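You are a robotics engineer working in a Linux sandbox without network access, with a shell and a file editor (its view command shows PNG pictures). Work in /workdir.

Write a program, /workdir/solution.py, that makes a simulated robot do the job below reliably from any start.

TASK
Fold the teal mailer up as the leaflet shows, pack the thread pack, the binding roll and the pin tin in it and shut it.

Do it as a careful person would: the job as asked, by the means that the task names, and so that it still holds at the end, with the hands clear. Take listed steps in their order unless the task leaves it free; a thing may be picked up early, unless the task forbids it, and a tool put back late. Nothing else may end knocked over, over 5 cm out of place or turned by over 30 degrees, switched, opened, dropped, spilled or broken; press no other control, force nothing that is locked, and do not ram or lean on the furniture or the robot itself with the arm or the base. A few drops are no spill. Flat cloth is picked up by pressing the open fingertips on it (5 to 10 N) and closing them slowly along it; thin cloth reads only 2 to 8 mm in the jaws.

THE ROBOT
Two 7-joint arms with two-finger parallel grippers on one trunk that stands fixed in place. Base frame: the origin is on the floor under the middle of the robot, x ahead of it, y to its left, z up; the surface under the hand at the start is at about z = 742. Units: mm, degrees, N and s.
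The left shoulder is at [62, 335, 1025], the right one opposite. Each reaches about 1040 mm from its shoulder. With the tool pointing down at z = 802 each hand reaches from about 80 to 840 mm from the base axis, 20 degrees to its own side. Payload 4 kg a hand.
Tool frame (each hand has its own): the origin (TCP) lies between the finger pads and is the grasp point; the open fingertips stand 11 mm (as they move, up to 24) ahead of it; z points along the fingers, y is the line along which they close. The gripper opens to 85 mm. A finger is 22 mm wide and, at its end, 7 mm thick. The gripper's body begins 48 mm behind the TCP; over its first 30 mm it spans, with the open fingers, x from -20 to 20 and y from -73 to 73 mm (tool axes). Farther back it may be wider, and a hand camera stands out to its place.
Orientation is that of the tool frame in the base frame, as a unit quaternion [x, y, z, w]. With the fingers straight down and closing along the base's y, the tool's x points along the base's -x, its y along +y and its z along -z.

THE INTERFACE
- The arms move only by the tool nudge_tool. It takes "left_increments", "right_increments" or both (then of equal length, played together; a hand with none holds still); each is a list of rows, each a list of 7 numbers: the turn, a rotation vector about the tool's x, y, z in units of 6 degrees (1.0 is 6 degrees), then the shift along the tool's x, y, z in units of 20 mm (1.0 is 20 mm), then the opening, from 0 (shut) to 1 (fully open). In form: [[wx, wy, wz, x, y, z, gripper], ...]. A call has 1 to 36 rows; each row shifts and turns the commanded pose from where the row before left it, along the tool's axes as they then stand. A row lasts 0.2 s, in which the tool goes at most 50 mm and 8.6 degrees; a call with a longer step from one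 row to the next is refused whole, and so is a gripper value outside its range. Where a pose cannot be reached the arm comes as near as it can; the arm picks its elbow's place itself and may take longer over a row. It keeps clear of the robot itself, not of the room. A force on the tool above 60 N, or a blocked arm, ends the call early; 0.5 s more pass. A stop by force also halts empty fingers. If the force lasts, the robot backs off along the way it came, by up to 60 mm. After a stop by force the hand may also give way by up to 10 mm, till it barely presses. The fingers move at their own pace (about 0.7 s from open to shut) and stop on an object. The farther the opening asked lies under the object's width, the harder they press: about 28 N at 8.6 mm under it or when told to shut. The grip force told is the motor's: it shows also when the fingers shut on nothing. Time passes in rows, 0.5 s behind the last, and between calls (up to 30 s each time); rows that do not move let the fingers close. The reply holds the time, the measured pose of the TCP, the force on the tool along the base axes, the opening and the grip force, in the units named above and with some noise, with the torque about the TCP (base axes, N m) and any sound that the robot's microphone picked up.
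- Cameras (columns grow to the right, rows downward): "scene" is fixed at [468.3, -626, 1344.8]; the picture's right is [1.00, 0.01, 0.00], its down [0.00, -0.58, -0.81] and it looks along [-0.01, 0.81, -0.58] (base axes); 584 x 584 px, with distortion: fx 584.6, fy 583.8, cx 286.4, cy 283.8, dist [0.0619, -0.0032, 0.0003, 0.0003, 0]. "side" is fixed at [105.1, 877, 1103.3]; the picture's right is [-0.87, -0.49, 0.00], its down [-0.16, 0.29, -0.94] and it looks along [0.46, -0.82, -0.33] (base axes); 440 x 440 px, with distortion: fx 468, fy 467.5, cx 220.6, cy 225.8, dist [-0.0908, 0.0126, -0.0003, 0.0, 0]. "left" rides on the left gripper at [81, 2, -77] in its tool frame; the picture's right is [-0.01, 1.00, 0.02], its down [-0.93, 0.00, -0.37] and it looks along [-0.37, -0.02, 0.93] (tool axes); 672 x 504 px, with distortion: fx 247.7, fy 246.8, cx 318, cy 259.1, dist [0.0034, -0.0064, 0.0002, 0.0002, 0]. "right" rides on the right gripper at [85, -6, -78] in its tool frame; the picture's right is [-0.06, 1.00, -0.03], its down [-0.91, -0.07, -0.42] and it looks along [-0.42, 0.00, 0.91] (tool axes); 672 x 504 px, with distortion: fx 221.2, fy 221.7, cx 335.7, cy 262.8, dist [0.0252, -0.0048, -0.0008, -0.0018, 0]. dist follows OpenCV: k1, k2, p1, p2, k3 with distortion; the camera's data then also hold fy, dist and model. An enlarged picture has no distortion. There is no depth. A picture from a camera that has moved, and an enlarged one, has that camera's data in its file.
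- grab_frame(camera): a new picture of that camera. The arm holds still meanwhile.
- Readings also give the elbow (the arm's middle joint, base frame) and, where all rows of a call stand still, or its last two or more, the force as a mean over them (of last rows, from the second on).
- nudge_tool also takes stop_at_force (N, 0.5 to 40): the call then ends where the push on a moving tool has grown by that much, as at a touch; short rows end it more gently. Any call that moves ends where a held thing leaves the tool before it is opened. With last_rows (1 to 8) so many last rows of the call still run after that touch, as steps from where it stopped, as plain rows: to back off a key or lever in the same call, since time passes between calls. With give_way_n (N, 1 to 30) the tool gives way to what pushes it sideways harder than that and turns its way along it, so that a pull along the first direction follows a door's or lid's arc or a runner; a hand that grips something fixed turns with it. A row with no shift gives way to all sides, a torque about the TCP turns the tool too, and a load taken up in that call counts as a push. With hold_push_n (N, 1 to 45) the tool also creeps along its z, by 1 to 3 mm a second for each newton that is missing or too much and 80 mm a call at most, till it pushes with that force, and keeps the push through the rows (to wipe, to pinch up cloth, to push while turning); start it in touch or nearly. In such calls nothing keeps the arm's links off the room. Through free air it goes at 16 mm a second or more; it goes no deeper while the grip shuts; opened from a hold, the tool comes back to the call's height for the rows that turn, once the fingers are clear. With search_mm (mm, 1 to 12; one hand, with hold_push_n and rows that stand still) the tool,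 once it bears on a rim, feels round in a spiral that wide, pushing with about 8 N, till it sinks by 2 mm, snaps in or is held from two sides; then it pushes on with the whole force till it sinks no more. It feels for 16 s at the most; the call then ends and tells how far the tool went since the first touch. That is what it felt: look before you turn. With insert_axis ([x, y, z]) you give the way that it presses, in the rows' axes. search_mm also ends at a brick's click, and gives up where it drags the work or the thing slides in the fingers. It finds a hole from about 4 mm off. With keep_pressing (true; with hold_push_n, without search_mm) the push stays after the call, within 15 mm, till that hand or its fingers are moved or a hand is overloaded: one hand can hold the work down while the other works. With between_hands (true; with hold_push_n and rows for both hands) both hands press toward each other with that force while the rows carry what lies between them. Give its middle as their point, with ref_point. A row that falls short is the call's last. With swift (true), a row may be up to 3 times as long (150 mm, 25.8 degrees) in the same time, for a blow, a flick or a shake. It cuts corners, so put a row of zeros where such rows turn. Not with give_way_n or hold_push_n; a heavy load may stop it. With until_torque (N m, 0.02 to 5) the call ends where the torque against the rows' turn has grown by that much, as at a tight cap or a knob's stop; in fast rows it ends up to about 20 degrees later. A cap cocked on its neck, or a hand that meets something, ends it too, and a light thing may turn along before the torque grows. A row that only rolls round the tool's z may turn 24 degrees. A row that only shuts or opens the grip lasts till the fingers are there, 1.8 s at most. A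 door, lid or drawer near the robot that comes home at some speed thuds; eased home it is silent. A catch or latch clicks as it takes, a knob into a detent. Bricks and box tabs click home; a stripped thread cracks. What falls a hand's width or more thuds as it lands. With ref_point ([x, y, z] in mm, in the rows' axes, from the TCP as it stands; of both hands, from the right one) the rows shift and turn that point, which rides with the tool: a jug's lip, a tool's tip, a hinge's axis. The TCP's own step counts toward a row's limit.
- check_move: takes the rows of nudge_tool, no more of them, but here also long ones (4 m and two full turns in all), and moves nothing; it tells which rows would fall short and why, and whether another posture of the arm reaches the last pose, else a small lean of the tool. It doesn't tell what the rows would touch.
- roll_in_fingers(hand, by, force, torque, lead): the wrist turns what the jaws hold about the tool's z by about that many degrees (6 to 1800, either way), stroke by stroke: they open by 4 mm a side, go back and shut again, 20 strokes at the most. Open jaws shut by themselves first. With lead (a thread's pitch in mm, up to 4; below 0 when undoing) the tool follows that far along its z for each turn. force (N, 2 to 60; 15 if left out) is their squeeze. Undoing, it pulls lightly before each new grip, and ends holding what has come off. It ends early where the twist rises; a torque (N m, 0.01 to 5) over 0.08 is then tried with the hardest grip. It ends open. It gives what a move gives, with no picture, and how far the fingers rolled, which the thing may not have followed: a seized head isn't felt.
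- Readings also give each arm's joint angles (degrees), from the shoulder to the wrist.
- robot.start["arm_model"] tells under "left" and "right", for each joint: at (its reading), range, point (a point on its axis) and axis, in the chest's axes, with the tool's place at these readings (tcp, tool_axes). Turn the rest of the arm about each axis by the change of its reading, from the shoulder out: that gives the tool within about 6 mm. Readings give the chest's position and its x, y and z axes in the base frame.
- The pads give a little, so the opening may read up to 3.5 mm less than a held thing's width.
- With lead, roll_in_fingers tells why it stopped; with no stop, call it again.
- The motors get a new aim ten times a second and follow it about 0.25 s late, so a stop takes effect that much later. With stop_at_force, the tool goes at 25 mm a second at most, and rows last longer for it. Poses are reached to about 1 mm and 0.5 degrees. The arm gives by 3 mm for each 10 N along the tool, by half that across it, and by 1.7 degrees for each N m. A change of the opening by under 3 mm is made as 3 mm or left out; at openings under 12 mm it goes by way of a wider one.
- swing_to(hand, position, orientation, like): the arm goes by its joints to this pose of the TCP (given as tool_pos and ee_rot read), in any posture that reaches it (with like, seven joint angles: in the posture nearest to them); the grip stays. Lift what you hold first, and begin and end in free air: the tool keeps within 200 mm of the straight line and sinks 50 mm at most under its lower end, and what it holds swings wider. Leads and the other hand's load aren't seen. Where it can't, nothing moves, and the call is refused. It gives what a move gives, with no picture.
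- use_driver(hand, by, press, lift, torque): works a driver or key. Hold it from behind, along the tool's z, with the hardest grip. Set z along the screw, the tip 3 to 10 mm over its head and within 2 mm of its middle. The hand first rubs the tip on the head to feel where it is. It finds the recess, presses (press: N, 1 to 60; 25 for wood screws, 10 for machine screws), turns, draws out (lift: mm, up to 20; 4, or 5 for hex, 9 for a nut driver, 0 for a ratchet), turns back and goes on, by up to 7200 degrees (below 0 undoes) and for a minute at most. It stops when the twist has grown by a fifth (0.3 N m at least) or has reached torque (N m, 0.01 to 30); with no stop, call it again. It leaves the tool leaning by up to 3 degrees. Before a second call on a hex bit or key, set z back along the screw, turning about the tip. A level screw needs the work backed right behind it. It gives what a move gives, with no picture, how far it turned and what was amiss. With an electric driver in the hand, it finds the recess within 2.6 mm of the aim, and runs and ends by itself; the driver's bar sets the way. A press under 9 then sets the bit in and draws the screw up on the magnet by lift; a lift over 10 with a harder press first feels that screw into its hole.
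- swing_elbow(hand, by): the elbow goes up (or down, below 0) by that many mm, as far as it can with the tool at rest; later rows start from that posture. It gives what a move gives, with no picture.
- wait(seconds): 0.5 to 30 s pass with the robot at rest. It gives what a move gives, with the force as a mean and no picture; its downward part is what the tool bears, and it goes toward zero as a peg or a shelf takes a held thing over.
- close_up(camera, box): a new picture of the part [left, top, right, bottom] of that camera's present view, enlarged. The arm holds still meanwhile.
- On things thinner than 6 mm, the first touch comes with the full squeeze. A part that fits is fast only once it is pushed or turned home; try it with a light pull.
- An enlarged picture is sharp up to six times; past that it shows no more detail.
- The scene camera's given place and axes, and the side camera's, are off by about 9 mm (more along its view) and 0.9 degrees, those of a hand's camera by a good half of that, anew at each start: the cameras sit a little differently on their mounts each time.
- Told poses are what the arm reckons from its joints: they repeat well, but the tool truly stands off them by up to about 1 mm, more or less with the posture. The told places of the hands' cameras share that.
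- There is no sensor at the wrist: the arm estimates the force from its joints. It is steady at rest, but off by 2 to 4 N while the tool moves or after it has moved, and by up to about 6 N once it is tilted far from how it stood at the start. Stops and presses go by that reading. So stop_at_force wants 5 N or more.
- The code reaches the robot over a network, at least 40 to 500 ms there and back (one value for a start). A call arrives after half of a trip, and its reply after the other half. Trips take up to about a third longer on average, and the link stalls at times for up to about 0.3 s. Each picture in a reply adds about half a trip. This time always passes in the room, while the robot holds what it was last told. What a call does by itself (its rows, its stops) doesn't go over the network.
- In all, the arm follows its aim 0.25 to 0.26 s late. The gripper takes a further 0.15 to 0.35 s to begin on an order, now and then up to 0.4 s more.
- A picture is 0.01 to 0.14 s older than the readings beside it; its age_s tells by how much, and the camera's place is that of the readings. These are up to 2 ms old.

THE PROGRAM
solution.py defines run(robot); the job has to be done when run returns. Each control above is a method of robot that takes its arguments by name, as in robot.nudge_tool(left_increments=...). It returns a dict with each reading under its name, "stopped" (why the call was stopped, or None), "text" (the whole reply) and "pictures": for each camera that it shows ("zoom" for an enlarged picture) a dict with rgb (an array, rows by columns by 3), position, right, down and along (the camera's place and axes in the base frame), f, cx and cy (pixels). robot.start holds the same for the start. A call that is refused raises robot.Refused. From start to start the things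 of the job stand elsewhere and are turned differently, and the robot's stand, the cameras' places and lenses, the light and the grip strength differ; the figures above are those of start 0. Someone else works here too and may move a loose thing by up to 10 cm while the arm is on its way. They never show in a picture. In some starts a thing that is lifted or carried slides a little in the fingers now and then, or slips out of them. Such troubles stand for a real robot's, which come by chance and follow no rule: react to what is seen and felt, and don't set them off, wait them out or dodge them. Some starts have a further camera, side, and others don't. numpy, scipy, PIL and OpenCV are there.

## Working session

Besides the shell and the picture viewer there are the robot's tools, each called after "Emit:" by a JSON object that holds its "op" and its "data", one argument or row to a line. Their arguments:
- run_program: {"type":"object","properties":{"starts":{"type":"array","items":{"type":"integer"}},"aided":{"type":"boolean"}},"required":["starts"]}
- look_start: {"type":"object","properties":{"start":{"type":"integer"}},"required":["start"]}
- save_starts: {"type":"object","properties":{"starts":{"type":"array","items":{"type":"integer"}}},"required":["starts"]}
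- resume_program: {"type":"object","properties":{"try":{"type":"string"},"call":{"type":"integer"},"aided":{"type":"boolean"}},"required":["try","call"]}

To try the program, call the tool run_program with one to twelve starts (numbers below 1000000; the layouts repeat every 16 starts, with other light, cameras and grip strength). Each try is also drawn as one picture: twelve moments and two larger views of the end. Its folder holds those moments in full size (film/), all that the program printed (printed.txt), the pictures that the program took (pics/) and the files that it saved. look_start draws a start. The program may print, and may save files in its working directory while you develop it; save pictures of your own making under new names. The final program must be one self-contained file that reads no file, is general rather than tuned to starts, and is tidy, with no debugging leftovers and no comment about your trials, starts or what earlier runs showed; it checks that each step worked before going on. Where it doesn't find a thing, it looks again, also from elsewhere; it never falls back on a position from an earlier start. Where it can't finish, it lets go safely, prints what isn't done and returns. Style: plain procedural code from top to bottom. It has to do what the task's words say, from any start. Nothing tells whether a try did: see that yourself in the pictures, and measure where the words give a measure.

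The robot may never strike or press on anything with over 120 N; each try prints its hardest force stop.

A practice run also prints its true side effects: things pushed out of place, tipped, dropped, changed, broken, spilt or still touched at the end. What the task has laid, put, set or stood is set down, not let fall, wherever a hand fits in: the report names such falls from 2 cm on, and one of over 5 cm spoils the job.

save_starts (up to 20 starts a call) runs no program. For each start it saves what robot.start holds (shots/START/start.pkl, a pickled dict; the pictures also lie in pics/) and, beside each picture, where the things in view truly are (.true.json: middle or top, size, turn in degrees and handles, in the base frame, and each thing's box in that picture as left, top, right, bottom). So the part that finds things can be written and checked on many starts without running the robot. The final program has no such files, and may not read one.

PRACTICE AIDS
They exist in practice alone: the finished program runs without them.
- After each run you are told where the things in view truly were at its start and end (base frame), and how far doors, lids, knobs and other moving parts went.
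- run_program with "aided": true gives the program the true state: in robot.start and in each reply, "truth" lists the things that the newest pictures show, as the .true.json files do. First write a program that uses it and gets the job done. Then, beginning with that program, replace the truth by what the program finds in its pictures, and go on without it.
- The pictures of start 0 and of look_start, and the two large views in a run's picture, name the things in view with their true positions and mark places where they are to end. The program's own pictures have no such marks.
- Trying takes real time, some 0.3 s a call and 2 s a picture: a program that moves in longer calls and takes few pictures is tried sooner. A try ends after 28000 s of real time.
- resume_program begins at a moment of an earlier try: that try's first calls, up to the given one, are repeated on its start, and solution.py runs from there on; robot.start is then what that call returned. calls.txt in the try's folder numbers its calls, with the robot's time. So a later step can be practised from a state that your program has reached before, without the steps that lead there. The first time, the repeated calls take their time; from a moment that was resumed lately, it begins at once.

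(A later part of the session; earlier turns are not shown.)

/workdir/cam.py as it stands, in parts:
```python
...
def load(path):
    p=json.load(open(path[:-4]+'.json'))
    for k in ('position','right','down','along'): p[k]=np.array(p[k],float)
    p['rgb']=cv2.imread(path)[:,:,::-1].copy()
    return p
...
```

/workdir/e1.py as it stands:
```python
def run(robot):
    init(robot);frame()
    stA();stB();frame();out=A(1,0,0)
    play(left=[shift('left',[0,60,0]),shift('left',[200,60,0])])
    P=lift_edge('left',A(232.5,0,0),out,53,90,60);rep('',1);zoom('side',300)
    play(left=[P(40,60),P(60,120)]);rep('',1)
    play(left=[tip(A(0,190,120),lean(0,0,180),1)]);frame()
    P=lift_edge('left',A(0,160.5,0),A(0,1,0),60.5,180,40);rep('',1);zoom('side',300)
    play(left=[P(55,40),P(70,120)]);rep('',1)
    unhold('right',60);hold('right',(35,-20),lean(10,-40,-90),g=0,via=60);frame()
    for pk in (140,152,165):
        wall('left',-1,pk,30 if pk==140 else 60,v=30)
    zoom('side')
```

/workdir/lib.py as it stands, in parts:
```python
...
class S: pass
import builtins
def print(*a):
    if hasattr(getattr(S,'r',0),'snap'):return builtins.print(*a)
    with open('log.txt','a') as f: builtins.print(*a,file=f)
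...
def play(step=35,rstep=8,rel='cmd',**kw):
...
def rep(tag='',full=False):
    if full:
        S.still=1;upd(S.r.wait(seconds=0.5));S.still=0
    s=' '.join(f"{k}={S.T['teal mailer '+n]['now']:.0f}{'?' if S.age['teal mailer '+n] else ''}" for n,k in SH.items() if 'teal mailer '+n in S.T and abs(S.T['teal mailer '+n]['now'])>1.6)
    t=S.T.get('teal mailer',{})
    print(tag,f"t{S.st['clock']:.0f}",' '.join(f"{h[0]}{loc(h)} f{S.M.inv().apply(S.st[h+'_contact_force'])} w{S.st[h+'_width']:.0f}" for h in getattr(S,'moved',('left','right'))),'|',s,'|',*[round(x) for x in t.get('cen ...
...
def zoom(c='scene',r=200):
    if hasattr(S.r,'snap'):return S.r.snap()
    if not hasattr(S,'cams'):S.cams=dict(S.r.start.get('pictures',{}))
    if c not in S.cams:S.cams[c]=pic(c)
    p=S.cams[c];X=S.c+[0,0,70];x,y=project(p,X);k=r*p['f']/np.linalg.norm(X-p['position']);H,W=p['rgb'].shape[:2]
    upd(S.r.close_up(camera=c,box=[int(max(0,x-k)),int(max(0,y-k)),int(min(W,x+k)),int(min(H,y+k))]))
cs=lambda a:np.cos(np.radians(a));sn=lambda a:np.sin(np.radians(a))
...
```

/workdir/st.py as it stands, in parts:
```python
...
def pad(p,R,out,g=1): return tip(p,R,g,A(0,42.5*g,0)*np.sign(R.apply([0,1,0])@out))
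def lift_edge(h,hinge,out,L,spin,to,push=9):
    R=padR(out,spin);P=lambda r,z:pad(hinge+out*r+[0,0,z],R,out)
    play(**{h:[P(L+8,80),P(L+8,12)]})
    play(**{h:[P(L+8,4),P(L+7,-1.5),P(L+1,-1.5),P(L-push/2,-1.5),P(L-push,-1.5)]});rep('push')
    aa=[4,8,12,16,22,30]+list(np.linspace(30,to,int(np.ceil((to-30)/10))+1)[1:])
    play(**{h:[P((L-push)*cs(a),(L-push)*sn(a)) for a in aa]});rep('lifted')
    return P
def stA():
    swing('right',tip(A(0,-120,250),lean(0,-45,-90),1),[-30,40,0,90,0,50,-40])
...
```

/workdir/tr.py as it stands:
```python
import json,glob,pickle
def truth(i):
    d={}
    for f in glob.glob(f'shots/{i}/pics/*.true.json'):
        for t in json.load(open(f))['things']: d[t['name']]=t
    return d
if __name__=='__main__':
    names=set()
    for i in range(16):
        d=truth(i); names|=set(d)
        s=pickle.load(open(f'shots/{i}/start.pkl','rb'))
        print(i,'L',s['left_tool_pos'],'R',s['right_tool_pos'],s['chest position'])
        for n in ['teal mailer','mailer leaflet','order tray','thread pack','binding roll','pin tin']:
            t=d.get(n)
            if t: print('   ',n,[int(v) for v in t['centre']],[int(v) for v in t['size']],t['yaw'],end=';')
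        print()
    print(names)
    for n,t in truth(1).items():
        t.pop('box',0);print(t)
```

```bash
cd /workdir && cat sim.py
```

```text
"""own rough physics model of mailer + two floating grippers, same API subset as the robot"""
import mujoco,numpy as np,cv2,os,sys,glob
from scipy.spatial.transform import Rotation as Rot
from scipy.spatial import ConvexHull
T=2.7
def rect(a,b,c,d): return [(a,c),(b,c),(b,d),(a,d)]
def panels():
    P={'':(None,None,None,rect(-59,59,-98,98),0)}
    P['front wall']=('',(-59,0),(0,1),rect(-118.5,-59,-95,95),190)
    P['back wall']=('',(59,0),(0,-1),rect(59,118,-95,95),190)
    P['lid']=('back wall',(118,0),(0,-1),rect(118,232.5,-87,87),174)
    arc=[(263.5+22*np.sin(a),61+22*np.cos(a)) for a in np.radians([0,30,60,90])]
    P['tuck flap']=('lid',(232.5,0),(0,-1),[(232.5,-83),(232.5,83)]+arc+[(u,-v) for u,v in arc[::-1]],166)
    for s,n in((1,'left '),(-1,'right ')):
        m=lambda q:[(u,s*v) for u,v in q]
        ear=[(61.5,94.6),(61.5,147),(65,150),(100,150),(114,125),(115.5,94.6)]
        P[n+'front ear']=('front wall',(-88,s*94.6),(s,0),m([(-u,v) for u,v in ear]),54)
        P[n+'back ear']=('back wall',(88,s*94.6),(s,0),m(ear),54)
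        P[n+'outer wall']=('',(0,s*98),(s,0),m([(-59,98),(59,98),(60.3,106),(60.3,157),(-60.3,157),(-60.3,106)]),118)
        P[n+'wall top']=(n+'outer wall',(0,s*157),(s,0),m(rect(-56,56,157,163.8)),112)
        P[n+'inner wall']=(n+'wall top',(0,s*163.8),(s,0),m([(-56,163.8),(56,163.8),(53.5,221),(-53.5,221)]),112)
        P[n+'lid wing']=('lid',(172,s*87),(s,0),m([(120.5,87),(122,95),(128,106),(140,119),(160,133),(185,140),(208,138),(225.5,87)]),105)
    return P
def prism(poly,x0,x1): return [(x,y,z) for y,z in poly for x in(x0,x1)]
def ring(r,z,rx=None): return [((rx or r)*np.cos(a),r*np.sin(a),z) for a in np.radians(np.arange(0,360,22.5))]
def bar(a,b,r): return [(p[0]+r*np.cos(t),p[1]+r*np.sin(t)) for p in(a,b) for t in np.radians(np.arange(0,360,45))]
def box(c,h,ry=0): return (Rot.from_euler('y',ry,degrees=True).apply([(i*h[0],j*h[1],k*h[2]) for i in(-1,1) for j in(-1,1) for k in(-1,1)])+c).tolist()
FIXED={'palm':prism([(-38,-78),(-16,-64),(16,-64),(38,-78),(38,-95),(-38,-95)],-28,28)+ring(38,-125),'wrist':ring(40,-122)+ring(47,-140)+ring(47,-310),
 'cam':box((88,0,-94),(13,13,15),-22),'arm':box((60,0,-108),(24,6,4),-25),'lump':box((-47,0,-122),(11,15,22)),'vis':box((66,0,-156),(20,45,15))}
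def finger_parts():  # name:(origin y,z, verts rel. origin) at the open state
    return {'link':((13.2,-77.5),prism(bar((0,0),(37,44),5.5),-19.5,19.5)),
     'pad':((50.2,-33.5),prism(rect(-7.7,-0.7,7,44.5),-11,11)),
     'fol':((50.2,-33.5),prism([(-1,35),(2.5,35),(6.5,24),(6.5,0),(-1,0)],-8,8)),
     'fol2':((50.2,-33.5),prism(bar((0,0),(18,-6.5),6),-13.5,13.5)),
     'drv':((30.6,-83.5),prism(bar((0,0),(31.5,-3.8),6),-12,12)),
     'cpl':((62.1,-87.3),prism(bar((0,0),(6.1,47.3),5.5),-6,6))}
def hand_meshes(w):
    out=[np.array(v,float) for v in FIXED.values()];F=finger_parts()
    ph=np.arctan2(37,44)-np.arcsin((37-(85-w)/2)/57.5)
    rot=lambda v,a:Rot.from_rotvec([a,0,0]).apply(v)
    J=rot([0,37,44],ph)+[0,13.2,-77.5];D=rot([0,31.5,-3.8],ph)+[0,30.6,-83.5];d=J+[0,18,-6.5]-D
    q=[rot(F['link'][1],ph)+[0,13.2,-77.5],F['pad'][1]+J,F['fol'][1]+J,F['fol2'][1]+J,rot(F['drv'][1],ph)+[0,30.6,-83.5],rot(F['cpl'][1],np.arctan2(6.1,47.3)-np.arctan2(d[1],d[2]))+D]
    return out+q+[x*[1,-1,1] for x in q]
f3=lambda v:' '.join(f'{x/1000:.6f}' for x in np.ravel(v))
class Refused(Exception):pass
class Sim:
    Refused=Refused
    def __init__(s,c=(437,127,734),yaw=0,k=0.15/190,yl=14,ratio=0.62,mu=0.35,state=None,items=False):
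        s.P=panels();s.yl=np.radians(yl);s.ratio=ratio;assets=[];s.shots=[]
        def mesh(n,v): assets.append(f'<mesh name="{n}" vertex="{f3(v)}"/>');return n
        def body(n,org):
            par,piv,ax,poly,L=s.P[n];piv=np.array(piv or(0,0),float);nm=n or 'base'
            x=f'<body name="{nm}" pos="{f3(list(piv-org)+[0])}">' if n else f'<body name="base" pos="{f3([c[0],c[1],c[2]+T/2])}" euler="0 0 {np.radians(yaw)}"><freejoint/>'
            if n:x+=f'<joint name="{n}" axis="{ax[0]} {ax[1]} 0" stiffness="{k*L}" damping="{k*L*0.02}" armature="2e-5" frictionloss="{k*L*0.02}" range="{RANGE[0]} {RANGE[1]}"/>'
            x+=f'<geom name="{nm}" type="mesh" mesh="{mesh(nm,[(u-piv[0],v-piv[1],z) for u,v in poly for z in(-T/2,T/2)])}" density="180" friction="{mu}" contype="1" conaffinity="7" rgba=".1 .55 .55 1"/>'
            return x+''.join(body(m,piv) for m in s.P if s.P[m][0]==n)+'</body>'
        W=body('',np.zeros(2));eq='';act=''
        for h,bit in(('left',2),('right',4)):
            g=lambda n,v,fr=0.6,m=0.02:f'<geom name="{h}_{n}" type="mesh" mesh="{mesh(h+n,v)}" mass="{m}" friction="{fr}" contype="{bit}" conaffinity="{6-bit}" rgba="{".9 .9 .9" if n in("wrist","vis") else ".35 .35 .35" if "pad" not in n else ".7 .4 .3"} 1"/>'
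            W+=f'<body name="{h}" gravcomp="1"><joint type="free" name="{h}"/><inertial pos="0 0 0" mass="2" diaginertia=".02 .02 .02"/>'+''.join(g(n,v) for n,v in FIXED.items())
            F=finger_parts()
            for sg in(1,-1):
                V=lambda n:np.array(F[n][1])*[1,sg,1];t=f'{h}{sg}'
                J=lambda n:f'<joint name="{t}{n}" axis="{sg} 0 0" armature="0.002" damping="0.05"/>'
                W+=f'<body gravcomp="1" pos="{f3([0,sg*13.2,-77.5])}">{J("a")}{g(f"link{sg}",V("link"))}<body gravcomp="1" pos="{f3([0,sg*37,44])}">{J("b")}{g(f"pad{sg}",V("pad"),1.1)}{g(f"fol{sg}",V("fol"))}{g(f"folb{sg}",V("fol2"))}</body></body>'
                W+=f'<body gravcomp="1" pos="{f3([0,sg*30.6,-83.5])}">{J("c")}{g(f"drv{sg}",V("drv"))}<body gravcomp="1" pos="{f3([0,sg*31.5,-3.8])}">{g(f"cpl{sg}",V("cpl"))}</body></body>'
                eq+=f'<joint joint1="{t}b" joint2="{t}a" polycoef="0 -1 0 0 0" solref="0.004 1" solimp=".99 .999 .001"/><joint joint1="{t}c" joint2="{t}a" solref="0.004 1"/>'
            eq+=f'<joint joint1="{h}-1a" joint2="{h}1a" solref="0.004 1" solimp=".99 .999 .001"/>';act+=f'<position name="{h}" joint="{h}1a" kp="150" kv="2" forcerange="-3.2 3.2"/>';W+='</body>'
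        if items:
            for i,(p,hs) in enumerate((((4,55),(43,21,14)),((4,-55),(31,20,10)),((4,0),(24,24,15)))):
                q=Rot.from_euler('z',yaw,degrees=True).apply([p[0],p[1],T+hs[2]])+c
                W+=f'<body name="item{i}" pos="{f3(q)}" euler="0 0 {np.radians(yaw)}"><freejoint/><geom name="item{i}" type="mesh" mesh="{mesh(f"item{i}",box((0,0,0),hs))}" mass="0.03" friction="0.5" conaffinity="7" rgba=".9 .7 .1 1"/></body>'
        s.m=m=mujoco.MjModel.from_xml_string(f'<mujoco><compiler angle="radian"/><option timestep="0.002" integrator="implicitfast" cone="elliptic" impratio="10"><flag multiccd="enable"/></option><default><geom solref="0.004 1" solimp=".98 .999 .0005"/></default><asset>{"".join(assets)}</asset><worldbody><geom name="table" type="plane" size="2 2 1" pos="0 0 {c[2]/1000}" friction="0.3" conaffinity="7"/>{W}</worldbody><equality>{eq}</equality><actuator>{act}</actuator></mujoco>')
        s.d=d=mujoco.MjData(m);s.c=np.array(c,float);s.yaw=yaw
        s.J=[n for n in s.P if n];s.qa=np.array([m.joint(n).qposadr[0] for n in s.J]);s.locked=set()
        s.cmd={'left':[np.array([480,250,1030.]),Rot.from_quat([0,1,0,0]),1],'right':[np.array([480,-200,1030.]),Rot.from_quat([0,1,0,0]),1]}
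        s.F={h:np.zeros(3) for h in s.cmd};s.hit={}
        for h in s.cmd:s.put(h)
        if state:
            d.qpos[:len(state['q'])]=state['q'];m.qpos_spring[s.qa]=state['sp'];s.cmd={h:list(v) for h,v in state['cmd'].items()};d.time=state['t']
            for n in state['lock']:s.lock(n)
        mujoco.mj_forward(m,d);s.start=s.reply()
    def state(s): return dict(q=s.d.qpos.copy(),sp=s.m.qpos_spring[s.qa].copy(),cmd={h:list(v) for h,v in s.cmd.items()},lock=set(s.locked),t=s.d.time)
    def lock(s,n):
        s.locked.add(n)
        for p in('outer wall','wall top','inner wall'):
            j=s.m.joint(n+p);s.m.jnt_range[j.id]=np.radians([89,91]);s.m.jnt_solref[j.id]=[.004,1]
    def put(s,h):
        a=s.m.joint(h).qposadr[0];s.d.qpos[a:a+3]=s.cmd[h][0]/1000;s.d.qpos[a+3:a+7]=np.roll(s.cmd[h][1].as_quat(),1)
    def run(s,new,dt):
        m,d=s.m,s.d;n=int(dt/0.002);e=np.zeros(3);H=[]
        for i,h in enumerate(s.cmd):
            a=s.cmd[h];b=new.get(h,a);t=np.arange(1,n+1)[:,None]/n
            H.append((h,i,m.joint(h).qposadr[0],m.joint(h).dofadr[0],(a[0]+(b[0]-a[0])*t)/1000,np.roll((a[1]*Rot.from_rotvec(t*(a[1].inv()*b[1]).as_rotvec())).as_quat(),1,1).copy(),np.arctan2(37,44)-np.arcsin((37-42.5*(1-(a[2]+(b[2]-a[2])*t[:,0])))/57.5)))
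            m.dof_damping[H[-1][3]:H[-1][3]+6]=[110]*3+[1.6]*3
        for k in range(n):
            for h,i,qa,da,p,q,g in H:
                s.F[h]=d.qfrc_applied[da:da+3]=2100*(p[k]-d.qpos[qa:qa+3]);mujoco.mju_subQuat(e,q[k],d.qpos[qa+3:qa+7]);d.qfrc_applied[da+3:da+6]=30*e;d.ctrl[i]=g[k]
            mujoco.mj_step(m,d)
            if k%5==0:
                q=d.qpos[s.qa];m.qpos_spring[s.qa]=plastic(m.qpos_spring[s.qa],q,s)
            if k%25==0:
                for nn in('left ','right '):
                    if nn not in s.locked:
                        b=d.body(nn+'inner wall');sg=1 if nn=='left ' else -1
                        X=(b.xpos+b.xmat.reshape(3,3)@[0,sg*.057,0]-d.body('base').xpos)@d.body('base').xmat.reshape(3,3)*1000
                        if abs(sg*X[1]-91)<2 and X[2]<4:s.lock(nn);s.sound.append('click')
                f=np.zeros(6)
                for i in range(d.ncon):
                    c=d.contact[i];a,b=m.geom(c.geom1).name,m.geom(c.geom2).name
                    if (a=='table' and '_' not in b) or (('pad' in a)!=('pad' in b) and ('_' in a)!=('_' in b)):continue
                    mujoco.mj_contactForce(m,d,i,f)
                    if f[0]>0.3:s.hit[a,b]=max(s.hit.get((a,b),0),f[0])
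        s.cmd.update(new)
    sound=[]
    def reply(s):
        d=s.d;r={'clock':d.time,'stopped':None,'pictures':{}}
        for h in s.cmd:
            b=d.body(h);r[h+'_tool_pos']=list(b.xpos*1000);r[h+'_ee_rot']=list(np.roll(b.xquat,-1));r[h+'_contact_force']=list(-s.F[h]);r[h+'_joint angles']=[0]*7
            r[h+'_width']=85-2*(37-57.5*np.sin(np.arctan2(37,44)-d.joint(h+'1a').qpos[0]))
        b=d.body('base');M=b.xmat.reshape(3,3)
        r['truth']=[dict(name='teal mailer',centre=list(b.xpos*1000),yaw=np.degrees(np.arctan2(M[1,0],M[0,0]))-90,tilt=np.degrees(np.arccos(min(1,M[2,2]))),foot_top_z=[s.c[2]])]+[dict(name='teal mailer '+n,now=np.degrees(d.joint(n).qpos[0])) for n in s.J]
        r['text']='\n'.join(['clock']+s.sound+[f'{a}/{b} {f:.0f}' for (a,b),f in s.hit.items()]);s.hit={};s.sound=[]
        return r
    def nudge_tool(s,**kw):
        rows={h:kw[h+'_increments'] for h in s.cmd if h+'_increments' in kw}
        for i in range(len(next(iter(rows.values())))):
            s.run({h:[s.cmd[h][0]+s.cmd[h][1].apply(np.array(r[i][3:6])*20),s.cmd[h][1]*Rot.from_rotvec(np.radians(np.array(r[i][:3])*6)),r[i][6]] for h,r in rows.items()},0.2)
            if s.every and i%s.every==s.every-1:s.snap()
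        s.run({},0.5);return s.reply()
    every=0
    def wait(s,seconds): s.run({},min(seconds,0.5));return s.reply()
    def swing_to(s,hand,position,orientation,like=None):
        s.cmd[hand][:2]=[np.array(position),Rot.from_quat(orientation)];s.put(hand);return s.wait(0.2)
    view=(200,30)
    def snap(s,view=None,sz=400,span=420):
        az,el=np.radians(view or s.view);az+=np.radians(s.yaw);e=np.array([np.cos(az)*np.cos(el),np.sin(az)*np.cos(el),np.sin(el)]);r=np.array([-np.sin(az),np.cos(az),0]);dn=np.cross(r,e);B=np.c_[r,dn,e]
        im=np.full((sz,sz,3),(170,200,220),np.uint8);Z=np.full((sz,sz),-1e9);m,d=s.m,s.d;yy,xx=np.mgrid[:sz,:sz];ID=np.zeros((sz,sz),int)
        for g in range(1,m.ngeom):
            k=m.geom_dataid[g];v=m.mesh_vert[m.mesh_vertadr[k]:][:m.mesh_vertnum[k]]@d.geom_xmat[g].reshape(3,3).T+d.geom_xpos[g]
            v=(v*1000-s.c-[0,0,70])@B*sz/span+[sz/2,sz/2,0];hl=ConvexHull(v)
            for t,q in zip(hl.simplices,hl.equations):
                if q[2]<0.02:continue
                a=np.clip(v[t,:2].min(0).astype(int),0,sz);b=np.clip(v[t,:2].max(0).astype(int)+2,0,sz)
                if (b<=a).any():continue
                sl=np.s_[a[1]:b[1],a[0]:b[0]];mk=np.zeros(Z[sl].shape,np.uint8);cv2.fillConvexPoly(mk,np.round((v[t,:2]-a)*16).astype(np.int32),1,shift=4)
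                z=np.minimum(-(q[0]*xx[sl]+q[1]*yy[sl]+q[3])/q[2],v[t,2].max());mk=(mk>0)&(z>Z[sl]);Z[sl][mk]=z[mk];ID[sl][mk]=g
                im[sl][mk]=np.clip(m.geom_rgba[g,2::-1]*255*(0.85+0.45*(q[:3]@[.45,-.75,.45])),0,255)
        im[(ID!=np.roll(ID,1,0))|(ID!=np.roll(ID,1,1))]//=2
        cv2.putText(im,f'{d.time:.1f}',(3,14),0,.5,(0,0,255));s.shots.append(im)
    def save(s,cols=4):
        ims=s.shots
        if not ims:return
        cols=min(cols,len(ims));ims=ims+[ims[0]*0]*(-len(ims)%cols);cv2.imwrite('/workdir/pics/a.jpg',np.vstack([np.hstack(ims[i:i+cols]) for i in range(0,len(ims),cols)]))
RANGE=(-1,3.1)
def plastic(rest,q,s): return np.minimum(np.maximum(rest,s.ratio*(q-s.yl)),q+s.yl*1.5)
```

```bash
cd /workdir && nproc && python3 - <<'E'
import re
s=open('lib.py').read()
s=s.replace("hasattr(getattr(S,'r',0),'snap')","LOCAL()").replace("hasattr(S.r,'snap')","LOCAL()").replace("import builtins\n","import builtins\nLOCAL=lambda:type(getattr(S,'r',0)).__name__=='Sim'\n")
open('lib.py','w').write(s)
s=open('st.py').read()
s=s.replace("hasattr(S.r,'snap')","LOCAL()")
s=s.replace("""    play(**{h:[P(L+8,4),P(L+7,-1.5),P(L+1,-1.5),P(L-push/2,-1.5),P(L-push,-1.5)]});rep('push')
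    aa=[4,8,12,16,22,30]+list(np.linspace(30,to,int(np.ceil((to-30)/10))+1)[1:])
    play(**{h:[P((L-push)*cs(a),(L-push)*sn(a)) for a in aa]});rep('lifted')
""","""    aa=[4,8,12,16,22,30]+list(np.linspace(30,to,int(np.ceil((to-30)/10))+1)[1:])
    r=lambda a:L-push-more*min(1,a/20)
    play(**{h:[P(L+8,4),P(L+7,-1.5),P(L+1,-1.5),P(L-push/2,-1.5),P(L-push,-1.5)]+[P(r(a)*cs(a),r(a)*sn(a)) for a in aa]});rep('lifted')
""").replace("to,push=9)","to,push=7,more=5)")
open('st.py','w').write(s)
s=open('sim.py').read().replace("RANGE=(-1,3.1)","RANGE=(-0.02,3.1)");open('sim.py','w').write(s)
E
./mk st.py e1.py
```

```text
2
```

Emit:
{"op": "run_program", "data": {
  "starts": [9,25],
  "aided": true
}}

```text
start 9: the program ran to its end; ended at 100 s after 46 calls; force stops 0; side effects: kit is still touched; picture: runs/013_start9/film.png
truly, at the start (base frame, mm): teal mailer middle [437.0, 127.0, 735.0], turned -90.0 degrees; thread pack middle [554.0, -288.0, 750.0], turned -147.0 degrees; teal mailer inside top [441.0, 127.0, 737.0], turned -90.0 degrees; binding roll middle [571.0, -364.0, 752.0], turned -133.0 degrees; pin tin middle [522.0, -218.0, 748.0], turned -62.0 degrees; teal mailer back wall middle [526.0, 128.0, 735.0], turned to -0.0 degrees (shut 90.0, open 0.0); teal mailer right back ear middle [524.0, 7.0, 735.0], turned to 0.0 degrees (shut 90.0, open 0.0); order tray middle [567.0, -289.0, 740.0], turned -164.0 degrees; teal mailer lid middle [612.0, 128.0, 735.0], turned to -0.0 degrees (shut 90.0, open 0.0); teal mailer right lid wing middle [614.0, 19.0, 735.0], turned to 0.0 degrees (shut 90.0, open 0.0); teal mailer right outer wall middle [437.0, -1.0, 735.0], turned to -0.0 degrees (shut 90.0, open 0.0); teal mailer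 right wall top middle [437.0, -34.0, 735.0], turned to 0.0 degrees (shut 90.0, open 0.0); teal mailer tuck flap middle [696.0, 128.0, 735.0], turned to -0.0 degrees (shut 90.0, open 0.0); teal mailer left back ear middle [524.0, 249.0, 735.0], turned to 0.0 degrees (shut 90.0, open 0.0); teal mailer right inner wall middle [437.0, -66.0, 735.0], turned to 0.0 degrees (shut 90.0, open 0.0); teal mailer left lid wing middle [613.0, 237.0, 735.0], turned to 0.0 degrees (shut 90.0, open 0.0)
truly, at the end (base frame, mm): teal mailer middle [432.0, 130.0, 735.0], turned -90.0 degrees; thread pack middle [554.0, -288.0, 750.0], turned -147.0 degrees; teal mailer inside top [436.0, 130.0, 737.0], turned -90.0 degrees; binding roll middle [571.0, -364.0, 752.0], turned -133.0 degrees; pin tin middle [522.0, -218.0, 748.0], turned -62.0 degrees; teal mailer back wall middle [520.0, 130.0, 735.0], turned to -0.0 degrees (shut 90.0, open 0.0); teal mailer right back ear middle [519.0, 9.0, 735.0], turned to 0.0 degrees (shut 90.0, open 0.0); teal mailer right outer wall middle [432.0, 2.0, 735.0], turned to 0.0 degrees (shut 90.0, open 0.0); teal mailer front wall middle [343.0, 130.0, 735.0], turned to 0.0 degrees (shut 90.0, open 0.0); teal mailer right wall top middle [432.0, -31.0, 735.0], turned to -0.0 degrees (shut 90.0, open 0.0); teal mailer lid middle [607.0, 130.0, 735.0], turned to 0.1 degrees (shut 90.0, open 0.0); teal mailer right front ear middle [345.0, 9.0, 735.0], turned to 0.0 degrees (shut 90.0, open 0.0); teal mailer right lid wing middle [608.0, 21.0, 735.0], turned to 0.0 degrees (shut 90.0, open 0.0); teal mailer left back ear middle [519.0, 251.0, 735.0], turned to 0.0 degrees (shut 90.0, open 0.0); teal mailer right inner wall middle [432.0, -63.0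, 735.0], turned to -0.0 degrees (shut 90.0, open 0.0); teal mailer left outer wall middle [431.0, 258.0, 735.0], turned to 0.2 degrees (shut 90.0, open 0.0)
truly, parts that move: teal mailer back wall turns from 90 (shut) to 0 (open) degrees: -0 at the start, -0 to -0 on the way, -0 at the end; teal mailer right back ear turns from 90 (shut) to 0 (open) degrees: 0 at the start, 0 to 0 on the way, 0 at the end; teal mailer lid turns from 90 (shut) to 0 (open) degrees: -0 at the start, -0 to 9.1 on the way, 0.1 at the end; teal mailer right lid wing turns from 90 (shut) to 0 (open) degrees: 0 at the start, 0 to 0 on the way, 0 at the end; teal mailer right outer wall turns from 90 (shut) to 0 (open) degrees: -0 at the start, -0 to 0.1 on the way, 0 at the end; teal mailer right wall top turns from 90 (shut) to 0 (open) degrees: 0 at the start, 0 to 0 on the way, -0 at the end; teal mailer tuck flap turns from 90 (shut) to 0 (open) degrees: -0 at the start, -0 to 18.5 on the way, 14.7 at the end; teal mailer left back ear turns from 90 (shut) to 0 (open) degrees: 0 at the start, 0 to 0 on the way, 0 at the end

start 25: the program ran to its end; ended at 91 s after 46 calls; force stops 0; side effects: kit is still touched; picture: runs/013_start25/film.png
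truly, at the start (base frame, mm): teal mailer middle [437.0, 127.0, 735.0], turned -90.0 degrees; thread pack middle [554.0, -288.0, 750.0], turned -147.0 degrees; teal mailer inside top [441.0, 127.0, 737.0], turned -90.0 degrees; binding roll middle [571.0, -364.0, 752.0], turned -133.0 degrees; pin tin middle [522.0, -218.0, 748.0], turned -62.0 degrees; teal mailer back wall middle [526.0, 128.0, 735.0], turned to -0.0 degrees (shut 90.0, open 0.0); teal mailer left back ear middle [524.0, 249.0, 735.0], turned to 0.0 degrees (shut 90.0, open 0.0); teal mailer lid middle [612.0, 128.0, 735.0], turned to -0.0 degrees (shut 90.0, open 0.0); teal mailer left lid wing middle [613.0, 237.0, 735.0], turned to 0.0 degrees (shut 90.0, open 0.0); teal mailer left outer wall middle [437.0, 255.0, 735.0], turned to -0.0 degrees (shut 90.0, open 0.0); teal mailer left wall top middle [436.0, 288.0, 735.0], turned to 0.0 degrees (shut 90.0, open 0.0); order tray middle [567.0, -289.0, 740.0], turned -164.0 degrees; teal mailer right back ear middle [524.0, 7.0, 735.0], turned to 0.0 degrees (shut 90.0, open 0.0); teal mailer front wall middle [349.0, 127.0, 735.0], turned to 0.0 degrees (shut 90.0, open 0.0); teal mailer right lid wing middle [614.0, 19.0, 735.0], turned to 0.0 degrees (shut 90.0, open 0.0); teal mailer left inner wall middle [436.0, 320.0, 735.0], turned to 0.0 degrees (shut 90.0, open 0.0)
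truly, at the end (base frame, mm): teal mailer middle [433.0, 131.0, 735.0], turned -90.0 degrees; thread pack middle [554.0, -288.0, 750.0], turned -147.0 degrees; teal mailer inside top [437.0, 131.0, 737.0], turned -90.0 degrees; binding roll middle [571.0, -364.0, 752.0], turned -133.0 degrees; pin tin middle [522.0, -218.0, 748.0], turned -62.0 degrees; teal mailer back wall middle [522.0, 131.0, 735.0], turned to -0.0 degrees (shut 90.0, open 0.0); teal mailer right outer wall middle [433.0, 3.0, 735.0], turned to 0.1 degrees (shut 90.0, open 0.0); teal mailer right back ear middle [520.0, 10.0, 735.0], turned to 0.0 degrees (shut 90.0, open 0.0); teal mailer front wall middle [345.0, 131.0, 735.0], turned to 0.0 degrees (shut 90.0, open 0.0); teal mailer right wall top middle [433.0, -30.0, 735.0], turned to -0.0 degrees (shut 90.0, open 0.0); teal mailer lid middle [609.0, 131.0, 736.0], turned to 0.3 degrees (shut 90.0, open 0.0); teal mailer right front ear middle [346.0, 10.0, 735.0], turned to 0.1 degrees (shut 90.0, open 0.0); teal mailer right lid wing middle [610.0, 22.0, 736.0], turned to 0.0 degrees (shut 90.0, open 0.0); teal mailer right inner wall middle [433.0, -62.0, 735.0], turned to -0.0 degrees (shut 90.0, open 0.0); teal mailer left back ear middle [520.0, 252.0, 735.0], turned to 0.0 degrees (shut 90.0, open 0.0); teal mailer left outer wall middle [433.0, 259.0, 735.0], turned to 0.0 degrees (shut 90.0, open 0.0)
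truly, parts that move: teal mailer back wall turns from 90 (shut) to 0 (open) degrees: -0 at the start, -0 to -0 on the way, -0 at the end; teal mailer left back ear turns from 90 (shut) to 0 (open) degrees: 0 at the start, 0 to 0 on the way, 0 at the end; teal mailer lid turns from 90 (shut) to 0 (open) degrees: -0 at the start, -0 to 2.3 on the way, 0.3 at the end; teal mailer left lid wing turns from 90 (shut) to 0 (open) degrees: 0 at the start, 0 to 0 on the way, 0 at the end; teal mailer left outer wall turns from 90 (shut) to 0 (open) degrees: -0 at the start, -0 to 0.2 on the way, 0 at the end; teal mailer left wall top turns from 90 (shut) to 0 (open) degrees: 0 at the start, -0.3 to 10.2 on the way, -0.3 at the end; teal mailer right back ear turns from 90 (shut) to 0 (open) degrees: 0 at the start, 0 to 0 on the way, 0 at the end; teal mailer front wall turns from 90 (shut) to 0 (open) degrees: 0 at the start, 0 to 0 on the way, 0 at the end
```

```bash
cd /workdir && for d in runs/013*; do D=$d ./last; done
```

```text
runs/013_start25
swing right [-0.1  0.1 -0.1] [-29.8, 46.1, -77.0, 107.8, 13.4, 31.4, 49.9] None
swing left [0.5 0.7 0.3] [0.1, 8.0, -20.0, 108.4, 3.2, 64.2, 68.6] None
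hold t14 r[  0.3 -49.7  10.1] f[ -5.7 -10.   27.7] w86 |  | 437 127 735 -90 0
lifted t21 l[-44.1  30.   42.1] f[ 0.2 -0.7 -1.7] w85 |  | 442 129 735 -91 0
front t23 l[-44.5  90.2 102.2] f[-0.5  0.8 -0.5] w85 |  | 442 129 735 -91 0
lifted t31 l[217.3   4.5  42.9] f[ 7.4  3.9 -0.4] w86 | lid=2 tk=41 | 432 130 735 -90 0
 t32 l[210.5  -0.3  38.6] f[ 0.4 -0.2 -1.6] w85 | tk=17 | 432 130 735 -90 0
 t35 l[249.4  -0.3 123.4] f[ 0.5 -0.1 -1.5] w85 | tk=17 | 432 130 735 -90 0
lifted t43 l[  0.6 164.3  38.5] f[-0.3 17.   8.8] w86 | lt=10 li=29 tk=17? | 432 129 735 -90 0
 t44 l[  0.6 164.2  38.6] f[-0.4 16.8  8.9] w86 | lt=9 li=31 tk=17? | 432 129 735 -90 0
 t48 l[ -0.4 188.  123.4] f[-0.3  0.  -1.6] w85 | li=11 tk=17? | 432 129 735 -90 0
   ! ['stopped in row 4 (right hand): the held thing left the tool; the commanded pose is now the measured one']
hold t52 r[ 34.8 -19.9   9.6] f[-4.7 -9.9 25. ] w0 | li=11 tk=17? | 433 130 735 -90 0
   ! ['left hand out of reach, approached as far as the arm can: row 11 (row 11: joint 4 at its end (1 is at the shoulder); short by 31.0 mm and 0.0 degrees)']
behind t56 l[-128.5   29.3  114.8] f[-0.2  1.4 -0.7] w0 | li=11? tk=17? | 433 130 735 -90 0
   ! ['left hand out of reach, approached as far as the arm can: row 1 (row 1: joint 4 at its end (1 is at the shoulder); short by 23.0 mm and 0.0 degrees)']
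peak t60 l[-124.8   28.2  104.7] f[-1.5  0.8 -0.5] w0 | li=11? tk=17? | 433 130 735 -90 0
rest t64 l[-85.1  28.5  40.2] f[ 0.4  1.2 -0.5] w0 | li=11? tk=17? | 433 130 735 -90 0
rest t67 l[-86.8  30.5 120. ] f[-1.7  1.4 -1.9] w0 | li=11? tk=17? | 433 130 735 -90 0
   ! ['left hand out of reach, approached as far as the arm can: row 7 (row 7: joint 4 at its end (1 is at the shoulder); short by 23.0 mm and 0.0 degrees)']
behind t70 l[-127.4   29.2  106.6] f[-0.2  3.2 -0.4] w0 | li=11? tk=17? | 433 130 735 -90 0
   ! ['left hand out of reach, approached as far as the arm can: row 1 (row 1: joint 4 at its end (1 is at the shoulder); short by 9.0 mm and 0.0 degrees)']
peak t72 l[-119.1   27.8   91.5] f[-1.1  1.3  0. ] w0 | li=11? tk=17? | 433 130 735 -90 0
   ! ['left hand out of reach, approached as far as the arm can: row 10 (row 10: joint 4 at its end (1 is at the shoulder); short by 5.0 mm and 0.0 degrees)']
rest t76 l[-81.9  29.7  42.4] f[-0.5  0.4 -0.9] w0 | li=11? tk=17? | 433 130 735 -90 0
rest t78 l[-82.1  29.3 122.9] f[-0.3  1.1 -1.5] w0 | li=11? tk=17? | 433 130 735 -90 0
   ! ['left hand out of reach, approached as far as the arm can: row 7 (row 7: joint 4 at its end (1 is at the shoulder); short by 23.0 mm and 0.0 degrees)']
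behind t81 l[-126.9   29.1  106.9] f[-0.1  1.6  0.1] w0 | li=11? tk=17? | 433 130 735 -90 0
   ! ['left hand out of reach, approached as far as the arm can: row 1 (row 1: joint 4 at its end (1 is at the shoulder); short by 10.0 mm and 1.0 degrees)']
peak t84 l[-118.8   28.    92.1] f[-0.1  2.1 -0.2] w0 | li=11? tk=17? | 433 131 735 -90 0
rest t88 l[-85.1  29.   40.6] f[-0.2  0.2 -1. ] w0 | li=11? tk=17? | 433 131 735 -90 0
rest t90 l[-86.1  30.2 120.2] f[-1.3  1.9 -1.8] w0 | li=11? tk=17? | 433 131 735 -90 0

runs/013_start9
swing right [ 0.2 -0.4 -0.3] [-29.7, 45.8, -76.5, 107.6, 12.5, 31.6, 51.0] None
swing left [-0.4  0.2 -0.1] [5.8, 7.4, -13.5, 108.9, 2.0, 63.8, 70.1] None
hold t14 r[  0.2 -50.    9.5] f[ -6.4 -10.1  31.2] w86 |  | 437 128 735 -90 0
lifted t21 l[-43.8  29.6  42.2] f[ 0.  -1.6  0.2] w85 |  | 441 129 735 -91 0
front t23 l[-43.9  89.7 101.3] f[-1.5 -0.4 -1.2] w85 |  | 441 129 735 -91 0
lifted t32 l[223.2   4.3  44.9] f[17.5  1.3  3.4] w86 | lid=9 tk=18 | 430 130 735 -90 0
 t34 l[210.3  -0.5  38.6] f[ 0.7 -0.5  1.3] w85 | tk=15 | 430 130 735 -90 0
 t37 l[249.3  -0.7 123.3] f[-1.  -0.4  2.5] w85 | tk=15 | 430 130 735 -90 0
lifted t46 l[  1.1 163.9  38.1] f[-1.1 17.   6.3] w86 | lt=12 li=26 tk=15? | 431 128 735 -90 0
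 t47 l[  1.1 163.9  38. ] f[-1.1 16.9  6.4] w86 | lt=11 li=27 tk=15? | 431 128 735 -90 0
 t51 l[ -0.3 187.5 123.4] f[-1.9  0.3  0.5] w85 | li=9 tk=15? | 431 128 735 -90 0
   ! ['stopped in row 4 (right hand): the held thing left the tool; the commanded pose is now the measured one']
hold t56 r[ 35.9 -18.9   8.7] f[-3.7 -8.6 25.4] w0 | li=9 tk=15? | 431 129 735 -90 0
   ! ['left hand out of reach, approached as far as the arm can: row 11 (row 11: joint 4 at its end (1 is at the shoulder); short by 31.0 mm and 0.0 degrees)']
behind t61 l[-128.8   29.7  114.8] f[ 0.4 -1.3  2.2] w0 | li=9? tk=15? | 431 129 735 -90 0
   ! ['left hand out of reach, approached as far as the arm can: row 1 (row 1: joint 4 at its end (1 is at the shoulder); short by 23.0 mm and 0.0 degrees)']
peak t65 l[-125.1   28.4  104.7] f[-1.7 -0.8 -0.3] w0 | li=9? tk=15? | 431 129 735 -90 0
rest t70 l[-85.2  28.4  40.5] f[-1.3 -1.5  3.3] w0 | li=9? tk=15? | 431 129 735 -90 0
rest t73 l[-86.4  30.1 120.3] f[ 0.3 -2.  -0.4] w0 | li=9? tk=15? | 431 129 735 -90 0
   ! ['left hand out of reach, approached as far as the arm can: row 7 (row 7: joint 4 at its end (1 is at the shoulder); short by 23.0 mm and 0.0 degrees)']
behind t75 l[-127.1   29.   106.2] f[-1.2 -2.2  2.1] w0 | li=9? tk=15? | 431 129 735 -90 0
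   ! ['left hand out of reach, approached as far as the arm can: row 1 (row 1: joint 4 at its end (1 is at the shoulder); short by 10.0 mm and 0.0 degrees)']
peak t79 l[-119.1   27.5   91.5] f[-1.9 -2.4  1.4] w0 | li=9? tk=15? | 431 129 735 -90 0
   ! ['left hand out of reach, approached as far as the arm can: row 10 (row 10: joint 4 at its end (1 is at the shoulder); short by 7.0 mm and 0.0 degrees)']
rest t83 l[-80.1  29.4  44.1] f[-1.7 -0.1  1. ] w0 | li=9? tk=15? | 431 129 735 -90 0
rest t86 l[-80.8  29.2 124.1] f[-0.7 -3.8  0.1] w0 | li=9? tk=15? | 432 129 735 -90 0
   ! ['left hand out of reach, approached as far as the arm can: row 7 (row 7: joint 4 at its end (1 is at the shoulder); short by 22.0 mm and 0.0 degrees)']
behind t89 l[-126.8   28.6  105.5] f[-0.9 -1.7  2.4] w0 | li=9? tk=15? | 432 130 735 -90 0
   ! ['left hand out of reach, approached as far as the arm can: row 1 (row 1: joint 4 at its end (1 is at the shoulder); short by 9.0 mm and 1.0 degrees)']
peak t91 l[-118.4   26.8   90.5] f[-1.5 -1.8  0.9] w0 | li=9? tk=15? | 432 130 735 -90 0
   ! ['left hand out of reach, approached as far as the arm can: row 10 (row 10: joint 4 at its end (1 is at the shoulder); short by 4.0 mm and 0.0 degrees)']
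rest t96 l[-82.4  29.6  42.4] f[-1.7 -1.8  1.4] w0 | li=9? tk=15? | 432 130 735 -90 0
rest t99 l[-82.2  29.5 122.7] f[-1.8 -2.3  0.8] w0 | li=9? tk=15? | 432 130 735 -90 0
```

```bash
cd /workdir && ls -la --time-style=full-iso runs/013_start9 runs/013_start25 | head -30; python3 - <<'E'
import pickle,numpy as np
s=pickle.load(open('shots/9/start.pkl','rb'))
for h in('left','right'):
    print(h,s['arm_model'][h])
print([k for k in s])
from tr import truth
for i in range(16):
    T=truth(i);t=T['teal mailer'];print(i,t['centre'],t['yaw']+90,[(n,T[n]['centre'][:2],T[n]['size'],T[n]['yaw']) for n in T if 'mailer' not in n and n not in('thread pack','pin tin','binding roll')])
E
```

```text
runs/013_start25:
total 1216
drwxr-xr-x  4 agent agent    4096 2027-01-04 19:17:10.959857593 +0000 .
drwxr-xr-x 15 agent agent    4096 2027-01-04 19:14:44.871864154 +0000 ..
-rw-r--r--  1 agent agent     867 1970-01-01 00:00:00.000000000 +0000 calls.txt
drwxr-xr-x  2 agent agent    4096 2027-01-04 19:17:10.951857594 +0000 film
-rw-r--r--  1 agent agent 1205256 1970-01-01 00:00:00.000000000 +0000 film.png
-rw-r--r--  1 agent agent    3264 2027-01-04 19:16:47.459858649 +0000 log.txt
drwxr-xr-x  2 agent agent    4096 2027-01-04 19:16:48.196374181 +0000 pics
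-rw-r--r--  1 agent agent       0 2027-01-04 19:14:45.172553703 +0000 printed.txt
-rw-r--r--  1 agent agent   11862 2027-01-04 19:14:44.874850957 +0000 solution.py

runs/013_start9:
total 1148
drwxr-xr-x  4 agent agent    4096 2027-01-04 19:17:17.631857294 +0000 .
drwxr-xr-x 15 agent agent    4096 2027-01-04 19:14:44.871864154 +0000 ..
-rw-r--r--  1 agent agent     867 1970-01-01 00:00:00.000000000 +0000 calls.txt
drwxr-xr-x  2 agent agent    4096 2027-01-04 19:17:17.623857294 +0000 film
-rw-r--r--  1 agent agent 1137583 1970-01-01 00:00:00.000000000 +0000 film.png
-rw-r--r--  1 agent agent    3413 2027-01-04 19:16:53.107858395 +0000 log.txt
drwxr-xr-x  2 agent agent    4096 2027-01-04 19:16:54.217703431 +0000 pics
-rw-r--r--  1 agent agent       0 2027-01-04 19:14:41.771523958 +0000 printed.txt
-rw-r--r--  1 agent agent   11862 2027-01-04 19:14:41.453760538 +0000 solution.py
left {'at': [16.19, 35.3, -22.58, 65.57, 12.97, 81.46, 143.1], 'range': [[-175.0, 175.0], [-126.0, 126.0], [-175.0, 175.0], [2.0, 145.0], [-175.0, 175.0], [-117.0, 117.0], [-175.0, 175.0]], 'point': [[60.0, 330.0, -128.4], [61.5, 335.2, 0.0], [180.0, 307.4, 171.7], [293.2, 268.4, 344.8], [454.5, 139.5, 315.3], [538.2, 76.5, 299.6], [538.1, 76.3, 132.2]], 'axis': [[0.0, 0.0, -1.0], [0.2789, 0.9603, 0.0], [0.555, -0.1612, 0.8161], [0.5584, 0.7993, -0.2219], [0.7909, -0.5937, -0.1483], [0.6003, 0.7998, 0.0], [0.0002, -0.0001, -1.0]], 'slides': [False, False, False, False, False, False, False], 'tcp': [538.2, 76.3, -9.9], 'tool_axes': [[-1.0, -0.0001, -0.0002], [-0.0001, 1.0, -0.0001], [0.0002, -0.0001, -1.0]]}
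right {'at': [-41.63, 41.97, -86.95, 93.46, 42.08, 85.3, 131.45], 'range': [[-175.0, 175.0], [-126.0, 126.0], [-175.0, 175.0], [2.0, 145.0], [-175.0, 175.0], [-117.0, 117.0], [-175.0, 175.0]], 'point': [[60.0, -330.0, -128.4], [56.4, -334.0, 0.0], [157.4, -432.3, 156.4], [259.2, -522.3, 317.1], [393.8, -363.5, 304.6], [463.8, -284.4, 296.0], [463.8, -284.2, 128.6]], 'axis': [[0.0, 0.0, 1.0], [0.6643, 0.7475, 0.0], [-0.4999, 0.4443, -0.7434], [-0.5195, 0.533, 0.6679], [-0.6616, -0.7456, 0.0804], [-0.748, 0.6637, -0.0002], [-0.0011, -0.001, 1.0]], 'slides': [False, False, False, False, False, False, False], 'tcp': [464.0, -284.0, -13.5], 'tool_axes': [[-1.0, 0.0024, -0.0011], [0.0024, 1.0, 0.001], [0.0011, 0.001, -1.0]]}
['stopped', 'text', 'clock', 'left_tool_pos', 'left_ee_rot', 'left_contact_force', 'left_ft_torque', 'left_width', 'left_finger_force', 'left_joint angles', 'left_elbow', 'right_tool_pos', 'right_ee_rot', 'right_contact_force', 'right_ft_torque', 'right_width', 'right_finger_force', 'right_joint angles', 'right_elbow', 'chest position', 'chest axes', 'pictures', 'arm_model']
0 [373.0, 242.0, 744.0] -3.0 [('order tray', [596.0, -107.0], [144.0, 266.0, 12.0], -162.0)]
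1 [460.0, 225.0, 751.0] 12.0 []
2 [508.0, 198.0, 750.0] 28.0 []
3 [364.0, 142.0, 748.0] -8.0 []
4 [395.0, 230.0, 749.0] 0.0 [('order tray', [530.0, -163.0], [137.0, 262.0, 12.0], -166.0)]
5 [504.0, 264.0, 741.0] -5.0 [('order tray', [565.0, -187.0], [134.0, 243.0, 12.0], -142.0)]
6 [351.0, 244.0, 734.0] 6.0 [('order tray', [547.0, -145.0], [134.0, 275.0, 11.0], 22.0)]
7 [410.0, 214.0, 743.0] 22.0 [('order tray', [452.0, -179.0], [144.0, 270.0, 12.0], -87.0)]
8 [464.0, 245.0, 736.0] -23.0 [('order tray', [499.0, -159.0], [136.0, 252.0, 12.0], -22.0)]
9 [437.0, 127.0, 735.0] 0.0 [('order tray', [567.0, -289.0], [132.0, 263.0, 12.0], -164.0)]
10 [413.0, 226.0, 743.0] -9.0 [('order tray', [566.0, -155.0], [151.0, 256.0, 11.0], -175.0)]
11 [362.0, 111.0, 751.0] -10.0 [('order tray', [530.0, -220.0], [147.0, 273.0, 12.0], 38.0)]
12 [370.0, 194.0, 748.0] 7.0 []
13 [420.0, 277.0, 751.0] 5.0 [('order tray', [419.0, -176.0], [136.0, 246.0, 12.0], 4.0)]
14 [429.0, 46.0, 751.0] 32.0 [('order tray', [549.0, -275.0], [135.0, 246.0, 11.0], 83.0)]
15 [457.0, 170.0, 744.0] 24.0 [('order tray', [392.0, -186.0], [131.0, 272.0, 12.0], 3.0)]
```

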